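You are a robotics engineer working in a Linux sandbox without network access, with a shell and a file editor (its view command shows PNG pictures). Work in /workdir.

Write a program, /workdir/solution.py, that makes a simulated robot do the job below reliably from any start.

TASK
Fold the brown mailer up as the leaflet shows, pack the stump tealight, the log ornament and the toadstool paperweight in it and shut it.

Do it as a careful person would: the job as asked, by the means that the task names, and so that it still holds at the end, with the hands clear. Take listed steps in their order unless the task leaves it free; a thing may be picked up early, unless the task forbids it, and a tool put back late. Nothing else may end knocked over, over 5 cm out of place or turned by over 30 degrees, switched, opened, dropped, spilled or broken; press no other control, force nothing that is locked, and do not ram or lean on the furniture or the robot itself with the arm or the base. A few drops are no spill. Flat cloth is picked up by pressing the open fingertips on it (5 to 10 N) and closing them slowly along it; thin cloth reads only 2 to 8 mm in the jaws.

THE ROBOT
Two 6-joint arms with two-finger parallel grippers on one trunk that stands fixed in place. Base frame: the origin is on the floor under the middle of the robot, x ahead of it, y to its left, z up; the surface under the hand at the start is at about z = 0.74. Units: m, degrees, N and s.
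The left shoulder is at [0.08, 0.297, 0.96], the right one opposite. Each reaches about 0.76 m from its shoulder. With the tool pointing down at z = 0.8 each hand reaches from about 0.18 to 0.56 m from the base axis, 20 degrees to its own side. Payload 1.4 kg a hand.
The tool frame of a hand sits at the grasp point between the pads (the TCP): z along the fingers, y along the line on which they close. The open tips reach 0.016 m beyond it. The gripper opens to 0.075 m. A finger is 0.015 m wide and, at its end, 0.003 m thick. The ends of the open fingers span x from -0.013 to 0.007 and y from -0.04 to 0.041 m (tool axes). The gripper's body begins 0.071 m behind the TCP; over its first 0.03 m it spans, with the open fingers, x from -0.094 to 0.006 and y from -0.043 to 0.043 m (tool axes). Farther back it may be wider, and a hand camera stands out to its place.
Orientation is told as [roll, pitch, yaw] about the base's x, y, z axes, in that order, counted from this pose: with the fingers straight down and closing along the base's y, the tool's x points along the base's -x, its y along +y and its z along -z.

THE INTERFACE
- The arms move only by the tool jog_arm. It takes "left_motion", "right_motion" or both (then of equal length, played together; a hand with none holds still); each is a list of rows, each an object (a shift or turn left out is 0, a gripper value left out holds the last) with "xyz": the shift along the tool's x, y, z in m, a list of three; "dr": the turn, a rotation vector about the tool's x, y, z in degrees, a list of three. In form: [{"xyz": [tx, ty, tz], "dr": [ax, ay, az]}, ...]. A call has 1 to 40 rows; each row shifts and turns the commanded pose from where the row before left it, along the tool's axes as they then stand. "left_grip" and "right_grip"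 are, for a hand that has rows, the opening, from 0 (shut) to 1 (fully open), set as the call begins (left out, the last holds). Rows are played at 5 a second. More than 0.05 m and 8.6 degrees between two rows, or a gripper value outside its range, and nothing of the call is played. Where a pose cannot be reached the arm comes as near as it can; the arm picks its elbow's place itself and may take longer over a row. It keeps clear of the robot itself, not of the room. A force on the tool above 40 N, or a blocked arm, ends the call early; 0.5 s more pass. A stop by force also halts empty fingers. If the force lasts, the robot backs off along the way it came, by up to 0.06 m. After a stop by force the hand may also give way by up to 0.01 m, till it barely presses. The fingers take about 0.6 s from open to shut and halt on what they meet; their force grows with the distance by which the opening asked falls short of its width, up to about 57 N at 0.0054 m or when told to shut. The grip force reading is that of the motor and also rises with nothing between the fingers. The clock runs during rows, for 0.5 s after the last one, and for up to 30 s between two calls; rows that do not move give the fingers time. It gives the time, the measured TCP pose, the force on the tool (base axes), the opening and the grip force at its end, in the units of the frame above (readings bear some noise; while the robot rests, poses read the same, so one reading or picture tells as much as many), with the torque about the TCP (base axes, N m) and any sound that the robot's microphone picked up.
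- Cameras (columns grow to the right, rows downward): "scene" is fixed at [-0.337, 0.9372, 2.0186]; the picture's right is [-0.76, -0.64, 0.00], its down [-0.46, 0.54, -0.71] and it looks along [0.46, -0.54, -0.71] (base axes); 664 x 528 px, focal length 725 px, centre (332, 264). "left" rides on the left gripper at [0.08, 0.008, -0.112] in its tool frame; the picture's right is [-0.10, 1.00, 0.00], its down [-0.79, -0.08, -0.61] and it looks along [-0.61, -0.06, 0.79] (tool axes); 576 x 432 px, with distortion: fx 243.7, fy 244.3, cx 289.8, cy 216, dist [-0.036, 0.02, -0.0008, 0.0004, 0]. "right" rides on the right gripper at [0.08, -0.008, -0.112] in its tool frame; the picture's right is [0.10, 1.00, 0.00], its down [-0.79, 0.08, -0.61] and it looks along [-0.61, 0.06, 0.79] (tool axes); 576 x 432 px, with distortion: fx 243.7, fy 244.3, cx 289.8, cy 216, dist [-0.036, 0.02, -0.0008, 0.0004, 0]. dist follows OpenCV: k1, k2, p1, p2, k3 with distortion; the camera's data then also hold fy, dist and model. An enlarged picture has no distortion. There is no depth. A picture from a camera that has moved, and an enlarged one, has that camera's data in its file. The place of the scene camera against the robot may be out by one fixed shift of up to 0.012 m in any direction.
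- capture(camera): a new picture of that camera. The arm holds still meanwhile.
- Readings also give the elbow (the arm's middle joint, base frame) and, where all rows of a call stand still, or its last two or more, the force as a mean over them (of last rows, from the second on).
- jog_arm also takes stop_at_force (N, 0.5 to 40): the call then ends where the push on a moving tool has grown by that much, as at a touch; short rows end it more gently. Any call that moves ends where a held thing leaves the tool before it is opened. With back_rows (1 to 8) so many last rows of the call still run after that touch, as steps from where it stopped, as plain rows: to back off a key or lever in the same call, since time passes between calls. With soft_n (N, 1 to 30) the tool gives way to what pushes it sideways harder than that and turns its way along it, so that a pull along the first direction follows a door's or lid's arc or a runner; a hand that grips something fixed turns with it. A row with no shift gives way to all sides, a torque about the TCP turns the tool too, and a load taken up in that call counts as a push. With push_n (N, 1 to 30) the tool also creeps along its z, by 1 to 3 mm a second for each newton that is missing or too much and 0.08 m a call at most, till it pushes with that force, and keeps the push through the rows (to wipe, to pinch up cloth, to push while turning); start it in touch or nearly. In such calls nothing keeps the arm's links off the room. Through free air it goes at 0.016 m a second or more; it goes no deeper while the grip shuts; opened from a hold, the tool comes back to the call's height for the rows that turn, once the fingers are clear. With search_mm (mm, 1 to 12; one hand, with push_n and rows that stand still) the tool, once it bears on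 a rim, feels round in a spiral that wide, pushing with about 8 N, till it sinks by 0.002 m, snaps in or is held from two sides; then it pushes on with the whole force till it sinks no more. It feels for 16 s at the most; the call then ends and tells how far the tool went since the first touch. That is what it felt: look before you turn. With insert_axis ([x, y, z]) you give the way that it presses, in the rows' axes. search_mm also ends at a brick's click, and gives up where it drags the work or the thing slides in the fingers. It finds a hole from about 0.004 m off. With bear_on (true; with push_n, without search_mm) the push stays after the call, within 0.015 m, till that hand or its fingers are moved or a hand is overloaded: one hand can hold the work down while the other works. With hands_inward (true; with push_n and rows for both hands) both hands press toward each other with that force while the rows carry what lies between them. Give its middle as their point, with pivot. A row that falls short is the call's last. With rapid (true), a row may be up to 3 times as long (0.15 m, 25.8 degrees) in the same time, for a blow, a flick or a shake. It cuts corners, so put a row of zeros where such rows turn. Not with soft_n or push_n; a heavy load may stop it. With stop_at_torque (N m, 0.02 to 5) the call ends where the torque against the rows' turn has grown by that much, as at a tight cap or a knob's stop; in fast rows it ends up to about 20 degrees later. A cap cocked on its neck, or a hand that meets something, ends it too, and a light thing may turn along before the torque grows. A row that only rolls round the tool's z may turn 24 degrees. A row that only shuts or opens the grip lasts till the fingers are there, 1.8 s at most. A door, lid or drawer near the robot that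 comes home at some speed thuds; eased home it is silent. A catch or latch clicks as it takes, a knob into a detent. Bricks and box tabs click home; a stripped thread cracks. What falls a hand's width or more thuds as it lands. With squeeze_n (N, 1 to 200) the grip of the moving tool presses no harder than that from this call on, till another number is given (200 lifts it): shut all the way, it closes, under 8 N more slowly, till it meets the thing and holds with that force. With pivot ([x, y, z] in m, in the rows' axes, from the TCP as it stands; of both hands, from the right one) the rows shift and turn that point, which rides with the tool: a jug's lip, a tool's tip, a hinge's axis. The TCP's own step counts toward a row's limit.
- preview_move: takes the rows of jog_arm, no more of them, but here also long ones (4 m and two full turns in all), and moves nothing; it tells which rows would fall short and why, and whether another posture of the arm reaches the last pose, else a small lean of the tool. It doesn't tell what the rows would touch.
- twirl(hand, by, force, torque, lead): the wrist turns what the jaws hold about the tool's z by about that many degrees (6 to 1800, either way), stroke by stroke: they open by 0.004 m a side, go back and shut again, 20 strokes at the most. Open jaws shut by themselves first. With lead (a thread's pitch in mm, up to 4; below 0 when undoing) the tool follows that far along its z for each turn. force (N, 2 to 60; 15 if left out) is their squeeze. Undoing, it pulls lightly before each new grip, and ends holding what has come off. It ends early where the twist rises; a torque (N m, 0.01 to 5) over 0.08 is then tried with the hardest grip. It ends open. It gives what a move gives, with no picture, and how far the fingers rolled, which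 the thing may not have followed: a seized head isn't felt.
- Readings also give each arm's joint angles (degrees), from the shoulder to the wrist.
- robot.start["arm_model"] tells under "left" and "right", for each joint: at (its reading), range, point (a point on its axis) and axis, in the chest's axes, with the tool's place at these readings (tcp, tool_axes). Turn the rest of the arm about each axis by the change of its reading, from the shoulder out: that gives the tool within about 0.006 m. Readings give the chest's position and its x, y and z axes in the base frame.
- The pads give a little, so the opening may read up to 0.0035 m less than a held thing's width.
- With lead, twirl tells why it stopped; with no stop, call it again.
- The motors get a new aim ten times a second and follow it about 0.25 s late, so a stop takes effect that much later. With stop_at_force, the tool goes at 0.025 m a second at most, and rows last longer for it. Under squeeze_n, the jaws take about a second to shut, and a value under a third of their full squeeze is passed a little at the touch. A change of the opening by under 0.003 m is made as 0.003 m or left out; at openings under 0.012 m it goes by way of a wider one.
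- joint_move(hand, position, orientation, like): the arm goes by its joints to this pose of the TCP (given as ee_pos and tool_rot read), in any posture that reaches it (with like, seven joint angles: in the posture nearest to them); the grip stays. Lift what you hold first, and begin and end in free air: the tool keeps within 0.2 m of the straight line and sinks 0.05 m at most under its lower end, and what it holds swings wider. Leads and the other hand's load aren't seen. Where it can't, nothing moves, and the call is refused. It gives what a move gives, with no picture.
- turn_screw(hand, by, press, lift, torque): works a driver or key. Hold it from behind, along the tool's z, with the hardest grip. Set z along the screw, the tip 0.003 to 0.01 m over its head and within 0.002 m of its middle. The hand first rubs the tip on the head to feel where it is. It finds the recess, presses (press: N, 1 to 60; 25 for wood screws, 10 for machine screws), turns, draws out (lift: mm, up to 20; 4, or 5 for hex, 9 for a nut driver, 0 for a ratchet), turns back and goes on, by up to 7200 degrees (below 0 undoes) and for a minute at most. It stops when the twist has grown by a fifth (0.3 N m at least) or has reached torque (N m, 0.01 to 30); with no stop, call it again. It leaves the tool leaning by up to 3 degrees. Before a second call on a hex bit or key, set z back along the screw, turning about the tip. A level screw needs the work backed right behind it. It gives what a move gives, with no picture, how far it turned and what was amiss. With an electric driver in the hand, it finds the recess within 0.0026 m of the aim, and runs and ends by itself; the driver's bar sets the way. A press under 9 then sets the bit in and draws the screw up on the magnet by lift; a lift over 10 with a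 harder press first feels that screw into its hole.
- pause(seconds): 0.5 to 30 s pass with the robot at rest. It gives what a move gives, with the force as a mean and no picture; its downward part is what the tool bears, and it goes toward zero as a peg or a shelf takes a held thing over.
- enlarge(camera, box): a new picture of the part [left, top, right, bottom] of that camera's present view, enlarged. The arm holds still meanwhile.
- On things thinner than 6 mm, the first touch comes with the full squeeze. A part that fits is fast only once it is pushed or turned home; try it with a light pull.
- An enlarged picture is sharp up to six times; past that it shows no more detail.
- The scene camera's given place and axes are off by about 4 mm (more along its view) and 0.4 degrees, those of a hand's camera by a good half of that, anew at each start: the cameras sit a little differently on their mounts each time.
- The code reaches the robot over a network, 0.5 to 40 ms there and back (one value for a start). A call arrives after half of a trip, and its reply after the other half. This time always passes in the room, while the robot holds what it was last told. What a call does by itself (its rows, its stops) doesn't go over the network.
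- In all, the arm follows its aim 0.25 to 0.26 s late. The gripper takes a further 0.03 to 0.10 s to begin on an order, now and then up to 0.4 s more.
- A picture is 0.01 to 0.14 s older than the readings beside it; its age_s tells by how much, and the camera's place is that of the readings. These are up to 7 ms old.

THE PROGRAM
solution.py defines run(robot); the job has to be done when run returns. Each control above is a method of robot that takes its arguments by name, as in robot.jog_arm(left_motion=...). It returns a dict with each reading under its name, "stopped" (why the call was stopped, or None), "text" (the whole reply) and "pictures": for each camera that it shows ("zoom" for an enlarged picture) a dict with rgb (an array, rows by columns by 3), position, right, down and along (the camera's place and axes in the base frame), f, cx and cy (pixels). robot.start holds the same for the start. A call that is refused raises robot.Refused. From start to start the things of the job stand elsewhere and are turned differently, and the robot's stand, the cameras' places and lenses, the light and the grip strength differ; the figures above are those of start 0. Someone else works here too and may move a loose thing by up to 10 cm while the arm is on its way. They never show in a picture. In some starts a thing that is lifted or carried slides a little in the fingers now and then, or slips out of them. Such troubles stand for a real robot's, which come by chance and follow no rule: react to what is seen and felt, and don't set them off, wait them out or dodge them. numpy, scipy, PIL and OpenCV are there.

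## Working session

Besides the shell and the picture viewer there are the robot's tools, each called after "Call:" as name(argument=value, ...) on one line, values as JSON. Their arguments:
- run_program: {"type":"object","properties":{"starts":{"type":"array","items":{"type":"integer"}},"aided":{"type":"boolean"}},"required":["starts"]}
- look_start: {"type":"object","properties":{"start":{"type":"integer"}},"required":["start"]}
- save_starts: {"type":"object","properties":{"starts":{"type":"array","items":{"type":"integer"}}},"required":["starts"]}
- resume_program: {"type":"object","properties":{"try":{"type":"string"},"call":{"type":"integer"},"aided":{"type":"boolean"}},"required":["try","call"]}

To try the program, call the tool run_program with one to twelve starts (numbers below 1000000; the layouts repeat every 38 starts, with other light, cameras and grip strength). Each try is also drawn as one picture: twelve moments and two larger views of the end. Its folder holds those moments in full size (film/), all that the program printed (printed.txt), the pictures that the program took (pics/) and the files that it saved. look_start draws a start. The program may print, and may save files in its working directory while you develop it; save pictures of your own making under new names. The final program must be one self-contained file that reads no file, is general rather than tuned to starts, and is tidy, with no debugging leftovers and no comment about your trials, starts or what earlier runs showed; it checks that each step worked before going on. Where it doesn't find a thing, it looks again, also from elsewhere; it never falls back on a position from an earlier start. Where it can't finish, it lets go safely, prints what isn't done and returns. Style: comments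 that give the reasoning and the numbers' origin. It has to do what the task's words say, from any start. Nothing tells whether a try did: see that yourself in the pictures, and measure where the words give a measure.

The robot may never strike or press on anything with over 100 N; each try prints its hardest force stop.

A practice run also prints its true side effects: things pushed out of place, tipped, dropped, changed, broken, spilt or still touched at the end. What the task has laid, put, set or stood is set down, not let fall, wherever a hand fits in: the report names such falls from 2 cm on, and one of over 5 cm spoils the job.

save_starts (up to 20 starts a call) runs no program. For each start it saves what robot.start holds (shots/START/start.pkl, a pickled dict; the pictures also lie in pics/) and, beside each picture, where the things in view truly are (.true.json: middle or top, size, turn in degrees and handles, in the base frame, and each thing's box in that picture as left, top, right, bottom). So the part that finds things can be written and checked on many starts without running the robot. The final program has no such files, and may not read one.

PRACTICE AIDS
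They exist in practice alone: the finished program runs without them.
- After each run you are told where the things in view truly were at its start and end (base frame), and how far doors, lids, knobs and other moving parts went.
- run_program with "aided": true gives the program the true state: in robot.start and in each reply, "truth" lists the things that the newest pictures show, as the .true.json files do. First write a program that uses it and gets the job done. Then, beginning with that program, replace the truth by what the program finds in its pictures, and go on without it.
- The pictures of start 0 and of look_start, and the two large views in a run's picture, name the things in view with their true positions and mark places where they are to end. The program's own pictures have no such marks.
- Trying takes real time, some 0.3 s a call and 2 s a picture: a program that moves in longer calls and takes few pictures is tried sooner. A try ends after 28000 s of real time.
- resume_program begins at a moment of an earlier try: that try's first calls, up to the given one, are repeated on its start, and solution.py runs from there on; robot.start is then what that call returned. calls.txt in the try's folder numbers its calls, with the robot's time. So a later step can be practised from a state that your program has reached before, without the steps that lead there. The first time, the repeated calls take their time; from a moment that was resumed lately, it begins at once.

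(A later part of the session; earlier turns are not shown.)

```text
truly, at the start (base frame, m): brown mailer middle [0.401, -0.056, 0.741], turned -80.0 degrees; stump tealight middle [0.538, 0.193, 0.75], turned -144.0 degrees; brown mailer inside top [0.405, -0.056, 0.743], turned -80.0 degrees; log ornament middle [0.516, 0.333, 0.75], turned -136.0 degrees; toadstool paperweight middle [0.597, -0.314, 0.75], turned -68.0 degrees; brown mailer front wall middle [0.319, -0.071, 0.741], turned to -0.0 degrees (shut 90.0, open 0.0); brown mailer left inner wall middle [0.368, 0.129, 0.741], turned to 0.0 degrees (shut 90.0, open 0.0); brown mailer left wall top middle [0.374, 0.097, 0.741], turned to 0.0 degrees (shut 90.0, open 0.0); brown mailer right front ear middle [0.339, -0.183, 0.741], turned to -0.0 degrees (shut 90.0, open 0.0); brown mailer left front ear middle [0.3, 0.041, 0.741], turned to -0.0 degrees (shut 90.0, open 0.0); brown mailer left outer wall middle [0.379, 0.065, 0.741], turned to -0.0 degrees (shut 90.0, open 0.0); brown mailer right outer wall middle [0.422, -0.178, 0.741], turned to -0.0 degrees (shut 90.0, open 0.0); brown mailer right wall top middle [0.428, -0.21, 0.741], turned to 0.0 degrees (shut 90.0, open 0.0); brown mailer left back ear middle [0.462, 0.07, 0.741], turned to 0.0 degrees (shut 90.0, open 0.0); brown mailer right inner wall middle [0.433, -0.242, 0.741], turned to 0.0 degrees (shut 90.0, open 0.0); brown mailer back wall middle [0.483, -0.042, 0.741], turned to -0.0 degrees (shut 90.0, open 0.0)
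truly, at the end (base frame, m): stump tealight middle [0.425, 0.381, 0.75], turned -144.0 degrees; log ornament middle [0.516, 0.333, 0.75], turned -136.0 degrees; toadstool paperweight middle [0.597, -0.314, 0.75], turned -68.0 degrees
truly, parts that move: brown mailer front wall turns from 90 (shut) to 0 (open) degrees: -0 at the start, -0.1 to 148.9 on the way, 83 at the end; brown mailer left inner wall turns from 90 (shut) to 0 (open) degrees: 0 at the start, 0 to 54.9 on the way, 24.9 at the end; brown mailer left wall top turns from 90 (shut) to 0 (open) degrees: 0 at the start, 0 to 21.6 on the way, 7.3 at the end; brown mailer right front ear turns from 90 (shut) to 0 (open) degrees: -0 at the start, -15 to 172 on the way, 87.7 at the end; brown mailer left front ear turns from 90 (shut) to 0 (open) degrees: -0 at the start, -33.6 to 172 on the way, 87.8 at the end; brown mailer left outer wall turns from 90 (shut) to 0 (open) degrees: -0 at the start, -0.1 to 90.5 on the way, 40.7 at the end; brown mailer right outer wall turns from 90 (shut) to 0 (open) degrees: -0 at the start, -0 to 96.5 on the way, 80.6 at the end; brown mailer right wall top turns from 90 (shut) to 0 (open) degrees: 0 at the start, 0 to 91.9 on the way, 62.1 at the end
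FAILED move the mailer to where both arms reach it

start 0: the program ran to its end; ended at 444 s after 324 calls; force stops 0; side effects: mailer left inner is still touched; picture: runs/056_start0/film.png
truly, at the start (base frame, m): brown mailer middle [0.444, 0.121, 0.741], turned -66.0 degrees; stump tealight middle [0.555, 0.38, 0.75], turned -37.0 degrees; brown mailer inside top [0.448, 0.122, 0.743], turned -66.0 degrees; log ornament middle [0.369, 0.401, 0.75], turned -105.0 degrees; toadstool paperweight middle [0.46, -0.317, 0.75], turned 6.0 degrees; brown mailer front wall middle [0.368, 0.087, 0.741], turned to 0.0 degrees (shut 90.0, open 0.0); brown mailer right front ear middle [0.416, -0.017, 0.741], turned to -0.0 degrees (shut 90.0, open 0.0); brown mailer left front ear middle [0.323, 0.191, 0.741], turned to -0.0 degrees (shut 90.0, open 0.0); brown mailer left inner wall middle [0.368, 0.292, 0.741], turned to 0.0 degrees (shut 90.0, open 0.0); brown mailer left wall top middle [0.381, 0.263, 0.741], turned to 0.0 degrees (shut 90.0, open 0.0); brown mailer left outer wall middle [0.394, 0.233, 0.741], turned to -0.0 degrees (shut 90.0, open 0.0); brown mailer right outer wall middle [0.495, 0.008, 0.741], turned to -0.0 degrees (shut 90.0, open 0.0); brown mailer right wall top middle [0.508, -0.022, 0.741], turned to 0.0 degrees (shut 90.0, open 0.0); brown mailer right inner wall middle [0.521, -0.051, 0.741], turned to 0.0 degrees (shut 90.0, open 0.0); brown mailer left back ear middle [0.473, 0.258, 0.741], turned to 0.0 degrees (shut 90.0, open 0.0); brown mailer back wall middle [0.521, 0.155, 0.741], turned to -0.0 degrees (shut 90.0, open 0.0)
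truly, at the end (base frame, m): brown mailer middle [0.298, -0.168, 0.741], turned 0.0 degrees; stump tealight middle [0.555, 0.38, 0.75], turned -37.0 degrees; brown mailer inside top [0.298, -0.164, 0.743], turned 0.0 degrees; log ornament middle [0.369, 0.401, 0.75], turned -105.0 degrees; toadstool paperweight middle [0.419, -0.338, 0.75], turned 6.0 degrees; brown mailer front wall middle [0.298, -0.226, 0.77], turned to 81.8 degrees (shut 90.0, open 0.0); brown mailer right front ear middle [0.388, -0.202, 0.773], turned to 89.2 degrees (shut 90.0, open 0.0); brown mailer right inner wall middle [0.403, -0.168, 0.811], turned to 41.9 degrees (shut 90.0, open 0.0); brown mailer left front ear middle [0.207, -0.202, 0.773], turned to 88.3 degrees (shut 90.0, open 0.0); brown mailer right outer wall middle [0.41, -0.168, 0.765], turned to 50.8 degrees (shut 90.0, open 0.0); brown mailer tuck flap middle [0.297, -0.029, 0.911], turned to -0.7 degrees (shut 90.0, open 0.0); brown mailer left inner wall middle [0.164, -0.168, 0.824], turned to 27.0 degrees (shut 90.0, open 0.0); brown mailer right back ear middle [0.388, -0.123, 0.777], turned to 87.8 degrees (shut 90.0, open 0.0); brown mailer left wall top middle [0.167, -0.168, 0.792], turned to 5.8 degrees (shut 90.0, open 0.0); brown mailer left outer wall middle [0.187, -0.168, 0.765], turned to 53.4 degrees (shut 90.0, open 0.0); brown mailer back wall middle [0.298, -0.101, 0.768], turned to 64.6 degrees (shut 90.0, open 0.0)
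truly, parts that move: brown mailer front wall turns from 90 (shut) to 0 (open) degrees: 0 at the start, -0.1 to 148.8 on the way, 81.8 at the end; brown mailer right front ear turns from 90 (shut) to 0 (open) degrees: -0 at the start, -33.7 to 172 on the way, 89.2 at the end; brown mailer left front ear turns from 90 (shut) to 0 (open) degrees: -0 at the start, -33.7 to 172 on the way, 88.3 at the end; brown mailer left inner wall turns from 90 (shut) to 0 (open) degrees: 0 at the start, 0 to 59.3 on the way, 27 at the end; brown mailer left wall top turns from 90 (shut) to 0 (open) degrees: 0 at the start, 0 to 18.1 on the way, 5.8 at the end; brown mailer left outer wall turns from 90 (shut) to 0 (open) degrees: -0 at the start, -0 to 92.1 on the way, 53.4 at the end; brown mailer right outer wall turns from 90 (shut) to 0 (open) degrees: -0 at the start, -0 to 91.9 on the way, 50.8 at the end; brown mailer right wall top turns from 90 (shut) to 0 (open) degrees: 0 at the start, 0 to 99.2 on the way, 51.6 at the end
FAILED find room for the log ornament
```

```bash
cd /workdir && for s in 22 26 ; do echo "=== $s"; grep -v '^  [0-9]' runs/056_start$s/log.txt | cut -c1-220; done
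```

```text
=== 22
MARK set_up 0 0s
CAL  0.57 0.63 0.62 0.75 0.82 0.81 0.72 0.79 0.64 0.69 0.78 0.68 0.85 0.77 (419,6,-101) (407,4,-101,0) {'scene': np.float32(0.50935125), 'left': np.float32(0.46112937), 'right': np.float32(0.5913684)}
PLAN [ 395.   35. -180.] [420.   0. -90.] foot [830. 785. 785. 780. 785. 905. 905.] table y -645.0 564.8076923076923 {'t': ('(606,-296,0)', 'r', '(598,-297,750,-25,0)'), 's': ('(336,223,0)', 'l', '(324,222,750,47,0)'), '
SEE 41  0.74 0.59 0.71 (418,6,-101) moved (-1,0,0)  | err 
PARK log ornament (458,279,69)
SEE 59  0.74 0.60 0.70 (418,6,-101) moved (0,0,0)  | err 
PARK stump tealight (335,226,0)
SEE 75  0.73 0.71 0.72 (418,6,-101) moved (0,0,0)  | err 
SEE 84  0.63 0.45 0.61 (394,5,-146) moved (-1,-30,34)  | err 
SEE 93  0.62 0.47 0.56 (398,20,-170) moved (3,-15,10)  | err 
SEE 102  0.58 0.47 0.51 (396,27,-175) moved (1,-8,5)  | err 
MARK walls 104 118s
TRY start the front and back walls 0 104
SEE 107  0.59 0.48 (396,27,-175) moved (0,1,0) base=0/0 B=0/0 | err 
SEE 114  0.53 0.45 (396,27,-175) moved (0,0,0) base=14/14 B=13/14 | err 
SEE 125  0.55 0.49 0.47 (396,24,-175) moved (-1,-4,-1) base=2/2 B=13/13 F=19/21 | err 
TRY fold the back wall up 0 127
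SEE 142  0.54 0.56 0.35 (395,24,-175) moved (0,1,0) B=83/84 be+=-30/-28 be-=-26/-28 | err 
TRY fold the front wall up 0 144
SEE 157  0.48 0.46 0.33 (396,23,-175) moved (0,-1,0) F=81/84 fe+=-27/-25 fe-=-28/-25 | err 
SEE 167  0.61 0.57 0.64 (421,3,-90) moved (1,3,0)  | err 
MARK all_ears 169 234s
TRY fold the ears in 0 169
SEE 183  0.61 0.62 0.74 (421,3,-90) moved (0,0,0) be-=89/89 fe-=88/89 F=75/76 B=75/76 | err 
TRY fold the ears in 0 185
SEE 199  0.59 0.57 0.69 (422,3,-90) moved (0,0,0) be+=83/83 fe+=88/89 F=68/70 B=60/62 | err 
MARK outer_walls 201 309s
TRY fold the outer walls up 0 201
SEE 209  0.55 0.52 (421,4,-90) moved (0,0,0) i-=24/28 | err 
SEE 217  0.53 0.51 0.60 (422,3,-90) moved (0,-1,0) o-=43/44 i-=27/28 | err 
TRY fold the outer walls up 0 219
SEE 227  0.41 0.64 (422,3,-90) moved (0,0,0) i+=20/20 | err 
SEE 235  0.45 0.51 0.50 (422,3,-90) moved (0,0,0) o+=44/44 i+=30/21 | err i+:8
MARK inner_walls 237 377s
TRY roll the inner walls down 0 237
!! WITHDRAW ['act:1987', 'lock_side:1633', 'roll_side:1617', 'pinch:864']
SEE 265  0.35 0.29 0.27 (355,-107,-103) moved (-67,-110,-12) o+=107/50 | err B:-6 o+:57 t+:-49 i+:-18
!! WITHDRAW ['bring:1829', 'shift_box:1378', 'pinch:864']
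SEE 279  0.43 0.36 0.36 (336,-94,-62) moved (-19,14,41)  | err o+:58 t+:-49 i+:-18
!! #285 jog_arm 9 right hand out of reach, approached as far as the arm can: row 7 (row 7: the arm would meet the other arm; short by 0.018 m and 3.0 degrees)
!! WITHDRAW ['bring:1829', 'shift_box:1379', 'move:1959', 'move:812']
SEE 295  0.36 0.21 0.14 (460,-29,4) moved (124,65,66)  | err o+:59 t+:-49 i+:-19
   MARGIN shift_box right -37 ['(29,45,73,75,6,-155)']
!! #298 jog_arm 39 right hand out of reach, approached as far as the arm can: row 27 (row 27: joint 6 at its end (1 is at the shoulder); short by 0.004 m and 6.0 degrees)
!! WITHDRAW ['bring:1829', 'shift_box:1376', 'move:1959', 'move:812']
   MARGIN withdraw right -9 ['(39,51,42,97,-20,113)']
!! #303 jog_arm 2 right hand out of reach, approached as far as the arm can: row 1 (row 1: joint 4 at its end (1 is at the shoulder); short by 0.006 m and 0.0 degrees)
SEE 309  0.32 0.28 0.19 (392,-36,-24) moved (-67,-8,-27)  | err B:-7 o+:61 t+:-49 i+:-18
PARK log ornament (387,-120,3)
!! WITHDRAW ['park:1221', 'take:1170', 'choose_grip:1219', 'parking:1153']
FAILED find room for the log ornament
=== 26
MARK set_up 0 0s
CAL  0.78 0.87 0.75 0.79 0.89 0.87 0.79 0.83 0.72 0.67 0.77 0.70 0.81 0.83 (385,47,-97) (385,50,-97,0) {'scene': np.float32(0.5697905), 'left': np.float32(0.47711444), 'right': np.float32(0.51657236)}
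PLAN [ 390.   35. -180.] [420.   0. -90.] foot [905. 905. 905. 705. 685. 660. 635.] table y -495.0 700.0 {'t': ('(460,-202,0)', 'r', '(460,-200,750,174,0)'), 'l': ('(327,340,92)', 'l', '(329,342,750,-90,0)'), 's': ('(336
SEE 41  0.68 0.68 0.70 (385,47,-97) moved (0,0,0)  | err 
PARK toadstool paperweight (457,-202,0)
SEE 58  0.61 0.69 0.76 (385,46,-97) moved (0,-1,0)  | err 
SEE 67  0.60 0.73 0.77 (430,15,-141) moved (40,-20,39)  | err 
SEE 76  0.57 0.66 0.70 (404,20,-167) moved (14,-15,13)  | err 
SEE 85  0.61 0.63 0.68 (396,28,-175) moved (6,-7,5)  | err 
SEE 94  0.62 0.65 0.68 (393,31,-177) moved (3,-4,3)  | err 
MARK walls 96 101s
TRY start the front and back walls 0 96
SEE 99  0.66 0.56 (393,31,-177) moved (0,0,0) base=0/0 B=0/0 | err 
SEE 106  0.66 0.51 (393,31,-177) moved (0,0,0) base=15/15 B=14/15 | err 
SEE 117  0.60 0.60 0.57 (393,27,-177) moved (0,-4,0) base=2/2 B=13/14 F=19/21 | err 
TRY fold the back wall up 0 119
SEE 134  0.40 0.62 0.40 (392,27,-177) moved (-1,1,0) B=83/83 be+=-24/-23 be-=-36/-23 | err be-:-13
TRY fold the front wall up 0 136
SEE 149  0.37 0.32 0.28 (392,26,-177) moved (0,-1,0) F=80/83 fe+=-19/-17 fe-=-18/-17 | err B:7 be-:-13
SEE 159  0.36 0.60 0.56 (423,4,-91) moved (3,4,-1)  | err B:9 be-:-10
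MARK all_ears 161 217s
TRY fold the ears in 0 161
SEE 175  0.59 0.61 0.69 (422,4,-90) moved (0,0,0) be-=85/89 fe-=87/89 F=69/71 B=73/74 | err 
TRY fold the ears in 0 177
SEE 191  0.52 0.57 0.62 (423,4,-90) moved (0,0,0) be+=84/83 fe+=87/89 F=66/68 B=60/61 | err 
MARK outer_walls 193 290s
TRY fold the outer walls up 0 193
SEE 201  0.61 0.56 (422,4,-91) moved (0,0,0) i-=27/27 | err 
SEE 209  0.52 0.47 0.56 (422,4,-91) moved (0,0,0) o-=45/44 i-=30/28 | err 
TRY fold the outer walls up 0 211
SEE 219  0.51 0.55 (422,4,-91) moved (0,0,0) i+=23/25 | err 
SEE 227  0.47 0.51 0.50 (422,4,-91) moved (0,0,0) o+=41/42 i+=29/26 | err 
MARK inner_walls 229 358s
TRY roll the inner walls down 0 229
SEE 259  0.37 0.47 0.52 (422,6,-91) moved (0,2,0) o+=49/52 | err 
TRY roll the inner walls down 1 261
!! #285 jog_arm 6 heard: click, click
SEE 291  0.39 0.57 0.52 (425,6,-90) moved (3,1,1) o+=88/90 | err 
TRY roll the inner walls down 0 293
!! #307 jog_arm 5 stopped in row 5 (left hand): the held thing left the tool; the commanded pose is now the measured one
!! WITHDRAW ['lock_side:1633', 'roll_side:1615', 'move:1959', 'move:812']
SEE 318  0.33 0.28 0.33 (320,105,-94) moved (-105,99,-5) o-=93/48 | err o-:45 t-:-17 i-:-37
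!! #323 jog_arm 5 the left forearm leant on something, up to 9 N
!! WITHDRAW ['bring:1829', 'shift_box:1378', 'pinch:864']
SEE 332  0.33 0.43 0.40 (326,91,-143) moved (6,-14,-49)  | err i+:7 o-:48 t-:-16 i-:-37
!! #335 jog_arm 18 right hand out of reach, approached as far as the arm can: row 17 (row 17: the arm would meet the other arm; short by 0.007 m and 1.0 degrees)
!! WITHDRAW ['bring:1829', 'shift_box:1376', 'move:1959', 'move:812']
SEE 342  0.40 0.39 0.40 (324,95,-144) moved (-2,4,-1)  | err i+:7 o-:49 t-:-16 i-:-37
!! #346 jog_arm 5 right hand out of reach, approached as far as the arm can: row 1 (row 1: the arm would meet the other arm; short by 0.003 m and 0.0 degrees)
!! WITHDRAW ['bring:1829', 'shift_box:1377', 'move:1959', 'move:812']
SEE 357  0.42 0.35 0.43 (324,95,-144) moved (0,0,0)  | err i+:7 be-:8 o-:50 t-:-16 i-:-38
!! #361 jog_arm 5 right hand out of reach, approached as far as the arm can: row 1 (row 1: the arm would meet the other arm; short by 0.003 m and 0.0 degrees)
!! WITHDRAW ['bring:1829', 'shift_box:1377', 'move:1959', 'move:812']
!! #365 jog_arm 2 the right forearm leant on something, up to 5 N
SEE 370  0.41 0.41 0.45 (323,96,-144) moved (-1,1,0)  | err be+:-6 i+:6 be-:10 o-:51 t-:-16 i-:-39
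!! #374 jog_arm 5 right hand out of reach, approached as far as the arm can: row 1 (row 1: the arm would meet the other arm; short by 0.003 m and 0.0 degrees) | the right forearm leant on something, up to 4 N
!! WITHDRAW ['bring:1829', 'shift_box:1377', 'move:1959', 'move:812']
SEE 383  0.42 0.43 0.46 (322,98,-144) moved (-1,2,0)  | err be+:-6 i+:6 be-:11 o-:51 t-:-16 i-:-39
!! #387 jog_arm 5 right hand out of reach, approached as far as the arm can: row 1 (row 1: the arm would meet the other arm; short by 0.004 m and 0.0 degrees) | the right forearm leant on something, up to 4 N
!! WITHDRAW ['bring:1829', 'shift_box:1377', 'move:1959', 'move:812']
!! #391 jog_arm 2 the right forearm leant on something, up to 4 N
SEE 396  0.41 0.42 0.45 (321,99,-144) moved (-1,1,0)  | err be+:-7 i+:6 fe-:-6 be-:11 o-:50 t-:-17 i-:-39
!! #400 jog_arm 5 right hand out of reach, approached as far as the arm can: row 1 (row 1: the arm would meet the other arm; short by 0.004 m and 0.0 degrees)
!! WITHDRAW ['bring:1829', 'shift_box:1377', 'move:1959', 'move:812']
SEE 409  0.43 0.42 0.46 (320,100,-144) moved (-1,1,0)  | err be+:-7 i+:6 fe-:-6 be-:10 o-:50 t-:-16 i-:-40
!! WITHDRAW ['inner_walls:1881', 'achieve:1988', 'achieve:1763', 'bring:1835']
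FAILED move the mailer to where both arms reach it
```

```bash
cd /workdir && for s in 8 20 15 ; do echo "=== $s"; grep -v '^  [0-9]' runs/056_start$s/log.txt | cut -c1-220; done
```

```text
=== 8
MARK set_up 0 0s
CAL  0.54 0.61 0.78 0.76 0.88 0.88 0.81 0.81 0.68 0.65 0.79 0.78 0.85 0.88 (364,35,-84) (365,35,-84,0) {'scene': np.float32(0.5878019), 'left': np.float32(0.5882915), 'right': np.float32(0.6736176)}
PLAN [390. -35.   0.] [420.   0. -90.] foot [885. 885. 665. 655. 670. 675. 885.] table y -595.0 615.0 {'t': ('(338,-300,0)', 'r', '(338,-290,750,-94,0)'), 'l': ('(245,288,58)', 'l', '(247,288,750,57,0)'), 's': ('(314,385
SEE 41  0.78 0.76 0.65 (364,35,-84) moved (0,0,0)  | err 
PARK toadstool paperweight (338,-293,0)
SEE 58  0.78 0.78 0.77 (364,35,-84) moved (0,0,0)  | err 
!! #61 jog_arm 10 right hand out of reach, approached as far as the arm can: row 10 (row 10: the arm would meet the robot's body; short by 0.017 m and 0.0 degrees)
!! WITHDRAW ['bring:1827', 'slide_blank:1359', 'move:1959', 'move:812']
SEE 72  0.77 0.79 0.59 (364,35,-84) moved (0,0,0)  | err 
!! #75 jog_arm 10 right hand out of reach, approached as far as the arm can: row 10 (row 10: the arm would meet the robot's body; short by 0.017 m and 0.0 degrees)
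!! WITHDRAW ['bring:1827', 'slide_blank:1359', 'move:1959', 'move:812']
SEE 86  0.78 0.77 0.60 (364,35,-84) moved (0,0,0)  | err 
!! #89 jog_arm 10 right hand out of reach, approached as far as the arm can: row 10 (row 10: the arm would meet the robot's body; short by 0.017 m and 0.0 degrees)
!! WITHDRAW ['bring:1827', 'slide_blank:1359', 'move:1959', 'move:812']
SEE 100  0.77 0.78 0.59 (364,35,-84) moved (0,0,0)  | err 
!! #103 jog_arm 10 right hand out of reach, approached as far as the arm can: row 10 (row 10: the arm would meet the robot's body; short by 0.017 m and 0.0 degrees)
!! WITHDRAW ['bring:1827', 'slide_blank:1359', 'move:1959', 'move:812']
SEE 114  0.77 0.78 0.59 (364,35,-84) moved (0,0,0)  | err 
!! #117 jog_arm 10 right hand out of reach, approached as far as the arm can: row 10 (row 10: the arm would meet the robot's body; short by 0.016 m and 0.0 degrees)
!! WITHDRAW ['bring:1827', 'slide_blank:1359', 'move:1959', 'move:812']
SEE 128  0.78 0.78 0.61 (364,35,-84) moved (0,0,0)  | err 
!! #131 jog_arm 10 right hand out of reach, approached as far as the arm can: row 10 (row 10: the arm would meet the robot's body; short by 0.015 m and 0.0 degrees)
!! WITHDRAW ['bring:1827', 'slide_blank:1359', 'move:1959', 'move:812']
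SEE 142  0.78 0.77 0.60 (364,35,-84) moved (0,1,0)  | err 
!! #145 jog_arm 10 right hand out of reach, approached as far as the arm can: row 10 (row 10: the arm would meet the robot's body; short by 0.019 m and 0.0 degrees)
!! WITHDRAW ['bring:1827', 'slide_blank:1359', 'move:1959', 'move:812']
SEE 156  0.77 0.78 0.60 (364,35,-84) moved (0,0,0)  | err 
!! WITHDRAW ['run:1999', 'set_up:1856', 'bring:1835']
FAILED move the mailer to where both arms reach it
=== 20
MARK set_up 0 0s
CAL  0.54 0.65 0.79 0.64 0.81 0.85 0.76 0.79 0.70 0.61 0.79 0.78 0.86 0.76 (395,92,-84) (405,87,-84,0) {'scene': np.float32(0.52426654), 'left': np.float32(0.525734), 'right': np.float32(0.44220737)}
PLAN [390. -35.   0.] [420.   0. -90.] foot [905. 905. 725. 700. 700. 705. 725.] table y -585.0 620.0 {'t': ('(398,-277,0)', 'r', '(406,-281,750,74,0)'), 'l': ('(484,317,98)', 'l', '(492,313,750,100,0)'), 's': ('(610,343
SEE 45  0.65 0.78 0.60 (396,92,-84) moved (1,0,0)  | err 
PARK log ornament (483,317,100)
SEE 62  0.66 0.74 0.58 (396,92,-84) moved (0,0,0)  | err 
PARK toadstool paperweight (399,-277,0)
SEE 80  0.63 0.73 0.79 (396,92,-83) moved (0,0,0)  | err 
SEE 89  0.41 0.61 0.48 (372,2,-29) moved (-18,37,-29)  | err 
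SEE 98  0.40 0.59 0.50 (384,-25,-10) moved (-6,10,-10)  | err 
SEE 107  0.40 0.56 0.46 (389,-33,-4) moved (-1,2,-4)  | err 
MARK walls 109 113s
TRY start the front and back walls 0 109
SEE 112  0.39 0.40 (390,-33,-4) moved (0,0,0) base=0/0 B=0/0 | err 
SEE 119  0.37 0.56 (390,-30,-4) moved (0,2,0) base=13/14 B=13/14 | err 
SEE 130  0.39 0.50 0.47 (386,-28,-3) moved (-4,2,0) base=2/2 B=12/13 F=20/21 | err 
TRY fold the back wall up 0 132
SEE 149  0.40 0.35 0.52 (385,-30,-3) moved (-1,-1,0) B=83/85 be+=-35/-20 be-=-24/-20 | err be+:-15
TRY fold the front wall up 0 151
SEE 164  0.34 0.39 0.46 (385,-29,-3) moved (0,1,0) F=114/82 fe+=-28/-13 fe-=-32/-13 | err F:32 fe+:-15 be+:-15 fe-:-20
!! WITHDRAW ['bring:1829', 'shift_box:1378', 'pinch:864']
SEE 178  0.36 0.38 0.40 (386,-39,-4) moved (1,-10,-1)  | err F:38 fe+:-15 be+:-13 fe-:-20
!! WITHDRAW ['bring:1829', 'shift_box:1378', 'pinch:864']
SEE 192  0.34 0.37 0.45 (386,-49,-5) moved (0,-10,0)  | err F:39 fe+:-14 fe-:-20
!! WITHDRAW ['bring:1829', 'shift_box:1378', 'pinch:864']
SEE 206  0.31 0.44 0.48 (387,-57,-5) moved (1,-8,0)  | err F:39 fe+:-14 fe-:-21
!! WITHDRAW ['bring:1829', 'shift_box:1378', 'pinch:864']
SEE 220  0.31 0.43 0.46 (387,-57,-5) moved (0,0,0)  | err F:39 fe+:-14 fe-:-21
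!! WITHDRAW ['bring:1829', 'shift_box:1378', 'pinch:864']
SEE 234  0.30 0.45 0.48 (387,-57,-5) moved (0,0,0)  | err F:39 fe+:-14 fe-:-21
!! WITHDRAW ['bring:1829', 'shift_box:1378', 'pinch:864']
SEE 248  0.30 0.42 0.47 (387,-57,-5) moved (0,0,0)  | err F:38 fe+:-14 fe-:-20
!! WITHDRAW ['bring:1829', 'shift_box:1378', 'pinch:864']
SEE 262  0.30 0.53 0.47 (387,-56,-5) moved (0,1,0)  | err F:40 fe+:-14 fe-:-20
!! WITHDRAW ['run:1999', 'walls:1864', 'bring:1835']
FAILED move the mailer to where both arms reach it
=== 15
MARK set_up 0 0s
CAL  0.80 0.85 0.79 0.78 0.87 0.94 0.80 0.76 0.74 0.50 0.75 0.60 0.78 0.79 (466,200,-102) (475,193,-102,0) {'scene': np.float32(0.54254705), 'left': np.float32(0.5542946), 'right': np.float32(0.5060489)}
PLAN [ 425.   35. -180.] [420.   0. -90.] foot [905. 905. 905. 905. 815. 815. 810.] table y -480.0 700.0 {'l': ('(505,569,96)', 'l', '(513,558,750,96,0)'), 't': ('(589,-105,0)', 'r', '(595,-112,750,138,0)'), 's': ('(477,
SEE 41  0.81 0.74 0.60 (467,199,-102) moved (1,-1,0)  | err 
PARK toadstool paperweight (587,-104,0)
SEE 59  0.80 0.74 0.88 (467,200,-102) moved (0,1,0)  | err 
SEE 68  0.80 0.58 0.59 (447,69,-146) moved (22,34,34)  | err 
SEE 77  0.71 0.50 0.52 (426,35,-171) moved (1,0,9)  | err 
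SEE 86  0.70 0.46 0.50 (428,34,-176) moved (3,-1,4)  | err 
MARK walls 88 91s
TRY start the front and back walls 0 88
SEE 91  0.69 0.48 (428,33,-176) moved (0,0,0) base=0/0 B=0/0 | err 
SEE 98  0.66 0.51 (428,33,-176) moved (0,-1,0) base=13/15 B=13/15 | err 
SEE 109  0.67 0.49 0.44 (424,30,-177) moved (-4,-2,0) base=2/2 B=13/13 F=18/21 | err 
TRY fold the back wall up 0 111
SEE 127  0.64 0.53 0.28 (423,30,-177) moved (-1,-1,0) B=81/83 be+=-33/-15 be-=-16/-15 | err be+:-18
TRY fold the front wall up 0 129
SEE 142  0.52 0.41 0.25 (423,29,-177) moved (0,-1,0) F=80/82 fe+=-27/-12 fe-=-12/-12 | err fe+:-15 be+:-17
PARK log ornament (507,-92,4)
!! #145 jog_arm 12 left hand out of reach, approached as far as the arm can: row 11 (row 11: the arm would meet the other arm; short by 0.013 m and 3.0 degrees)
!! WITHDRAW ['take:1170', 'travel:1162', 'move:1959', 'move:812']
!! #151 jog_arm 2 left hand out of reach, approached as far as the arm can: row 1 (row 1: the arm would meet the other arm; short by 0.008 m and 0.0 degrees) | right hand out of reach, approached as far as the arm can: r
!! SEARCH log ornament
SEE 162  0.52 0.38 0.32 (427,23,-179) moved (4,-6,-2)  | err B:12 fe+:-14 be+:-17
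   MARGIN shift_box right -99 [None]
!! #165 jog_arm 21 right hand out of reach, approached as far as the arm can: row 21 (row 21: the arm can't take that pose from this posture; short by 0.034 m and 5.0 degrees)
!! WITHDRAW ['bring:1829', 'shift_box:1376', 'move:1959', 'move:812']
   MARGIN withdraw right -99 [None]
!! #171 jog_arm 2 right hand out of reach, approached as far as the arm can: row 2 (row 2: the arm can't take that pose from this posture; short by 0.015 m and 1.0 degrees)
SEE 178  0.53 0.36 0.32 (427,22,-179) moved (0,0,0)  | err B:12 fe+:-14 be+:-16
   MARGIN shift_box right -99 [None]
!! #181 jog_arm 21 right hand out of reach, approached as far as the arm can: row 21 (row 21: the arm can't take that pose from this posture; short by 0.031 m and 5.0 degrees)
!! WITHDRAW ['bring:1829', 'shift_box:1376', 'move:1959', 'move:812']
   MARGIN withdraw right -99 [None]
!! #187 jog_arm 2 right hand out of reach, approached as far as the arm can: row 2 (row 2: the arm can't take that pose from this posture; short by 0.016 m and 2.0 degrees)
SEE 194  0.53 0.34 0.32 (427,22,-179) moved (0,0,0)  | err B:12 fe+:-12 be+:-16
   MARGIN shift_box right -99 [None]
!! #197 jog_arm 21 right hand out of reach, approached as far as the arm can: row 21 (row 21: the arm can't take that pose from this posture; short by 0.021 m and 3.0 degrees)
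!! WITHDRAW ['bring:1829', 'shift_box:1376', 'move:1959', 'move:812']
   MARGIN withdraw right -99 [None]
!! #203 jog_arm 2 right hand out of reach, approached as far as the arm can: row 1 (row 1: the arm can't take that pose from this posture; short by 0.004 m and 0.0 degrees)
SEE 210  0.52 0.40 0.32 (427,22,-179) moved (0,0,0)  | err B:12 fe+:-11 be+:-16
   MARGIN shift_box right -99 [None]
!! #213 jog_arm 21 right hand out of reach, approached as far as the arm can: row 21 (row 21: the arm can't take that pose from this posture; short by 0.02 m and 3.0 degrees)
!! WITHDRAW ['bring:1829', 'shift_box:1376', 'move:1959', 'move:812']
   MARGIN withdraw right -99 [None]
!! #219 jog_arm 2 right hand out of reach, approached as far as the arm can: row 2 (row 2: the arm can't take that pose from this posture; short by 0.015 m and 1.0 degrees)
SEE 226  0.52 0.41 0.32 (427,22,-179) moved (0,0,0)  | err B:12 fe+:-11 be+:-16
   MARGIN shift_box right -99 [None]
!! #229 jog_arm 21 right hand out of reach, approached as far as the arm can: row 21 (row 21: the arm can't take that pose from this posture; short by 0.028 m and 4.0 degrees)
!! WITHDRAW ['bring:1829', 'shift_box:1376', 'move:1959', 'move:812']
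   MARGIN withdraw right -99 [None]
!! #235 jog_arm 2 right hand out of reach, approached as far as the arm can: row 1 (row 1: the arm can't take that pose from this posture; short by 0.008 m and 1.0 degrees)
SEE 242  0.52 0.41 0.31 (428,22,-179) moved (0,0,0)  | err B:12 fe+:-10 be+:-15
   MARGIN shift_box right -99 [None]
!! #245 jog_arm 21 right hand out of reach, approached as far as the arm can: row 21 (row 21: the arm can't take that pose from this posture; short by 0.028 m and 4.0 degrees)
!! WITHDRAW ['bring:1829', 'shift_box:1376', 'move:1959', 'move:812']
   MARGIN withdraw right -99 [None]
!! #251 jog_arm 2 right hand out of reach, approached as far as the arm can: row 2 (row 2: the arm can't take that pose from this posture; short by 0.008 m and 0.0 degrees)
SEE 258  0.53 0.42 0.30 (428,21,-179) moved (0,0,0)  | err B:12 fe+:-10 be+:-15
   MARGIN shift_box right -99 [None]
!! #261 jog_arm 21 right hand out of reach, approached as far as the arm can: row 21 (row 21: the arm can't take that pose from this posture; short by 0.025 m and 4.0 degrees)
!! WITHDRAW ['bring:1829', 'shift_box:1376', 'move:1959', 'move:812']
   MARGIN withdraw right -99 [None]
!! #267 jog_arm 2 right hand out of reach, approached as far as the arm can: row 2 (row 2: the arm can't take that pose from this posture; short by 0.014 m and 1.0 degrees)
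SEE 274  0.52 0.43 0.32 (428,21,-179) moved (0,0,0)  | err B:12 fe+:-9 be+:-15
!! WITHDRAW ['run:1999', 'walls:1864', 'bring:1835']
FAILED move the mailer to where both arms reach it
```

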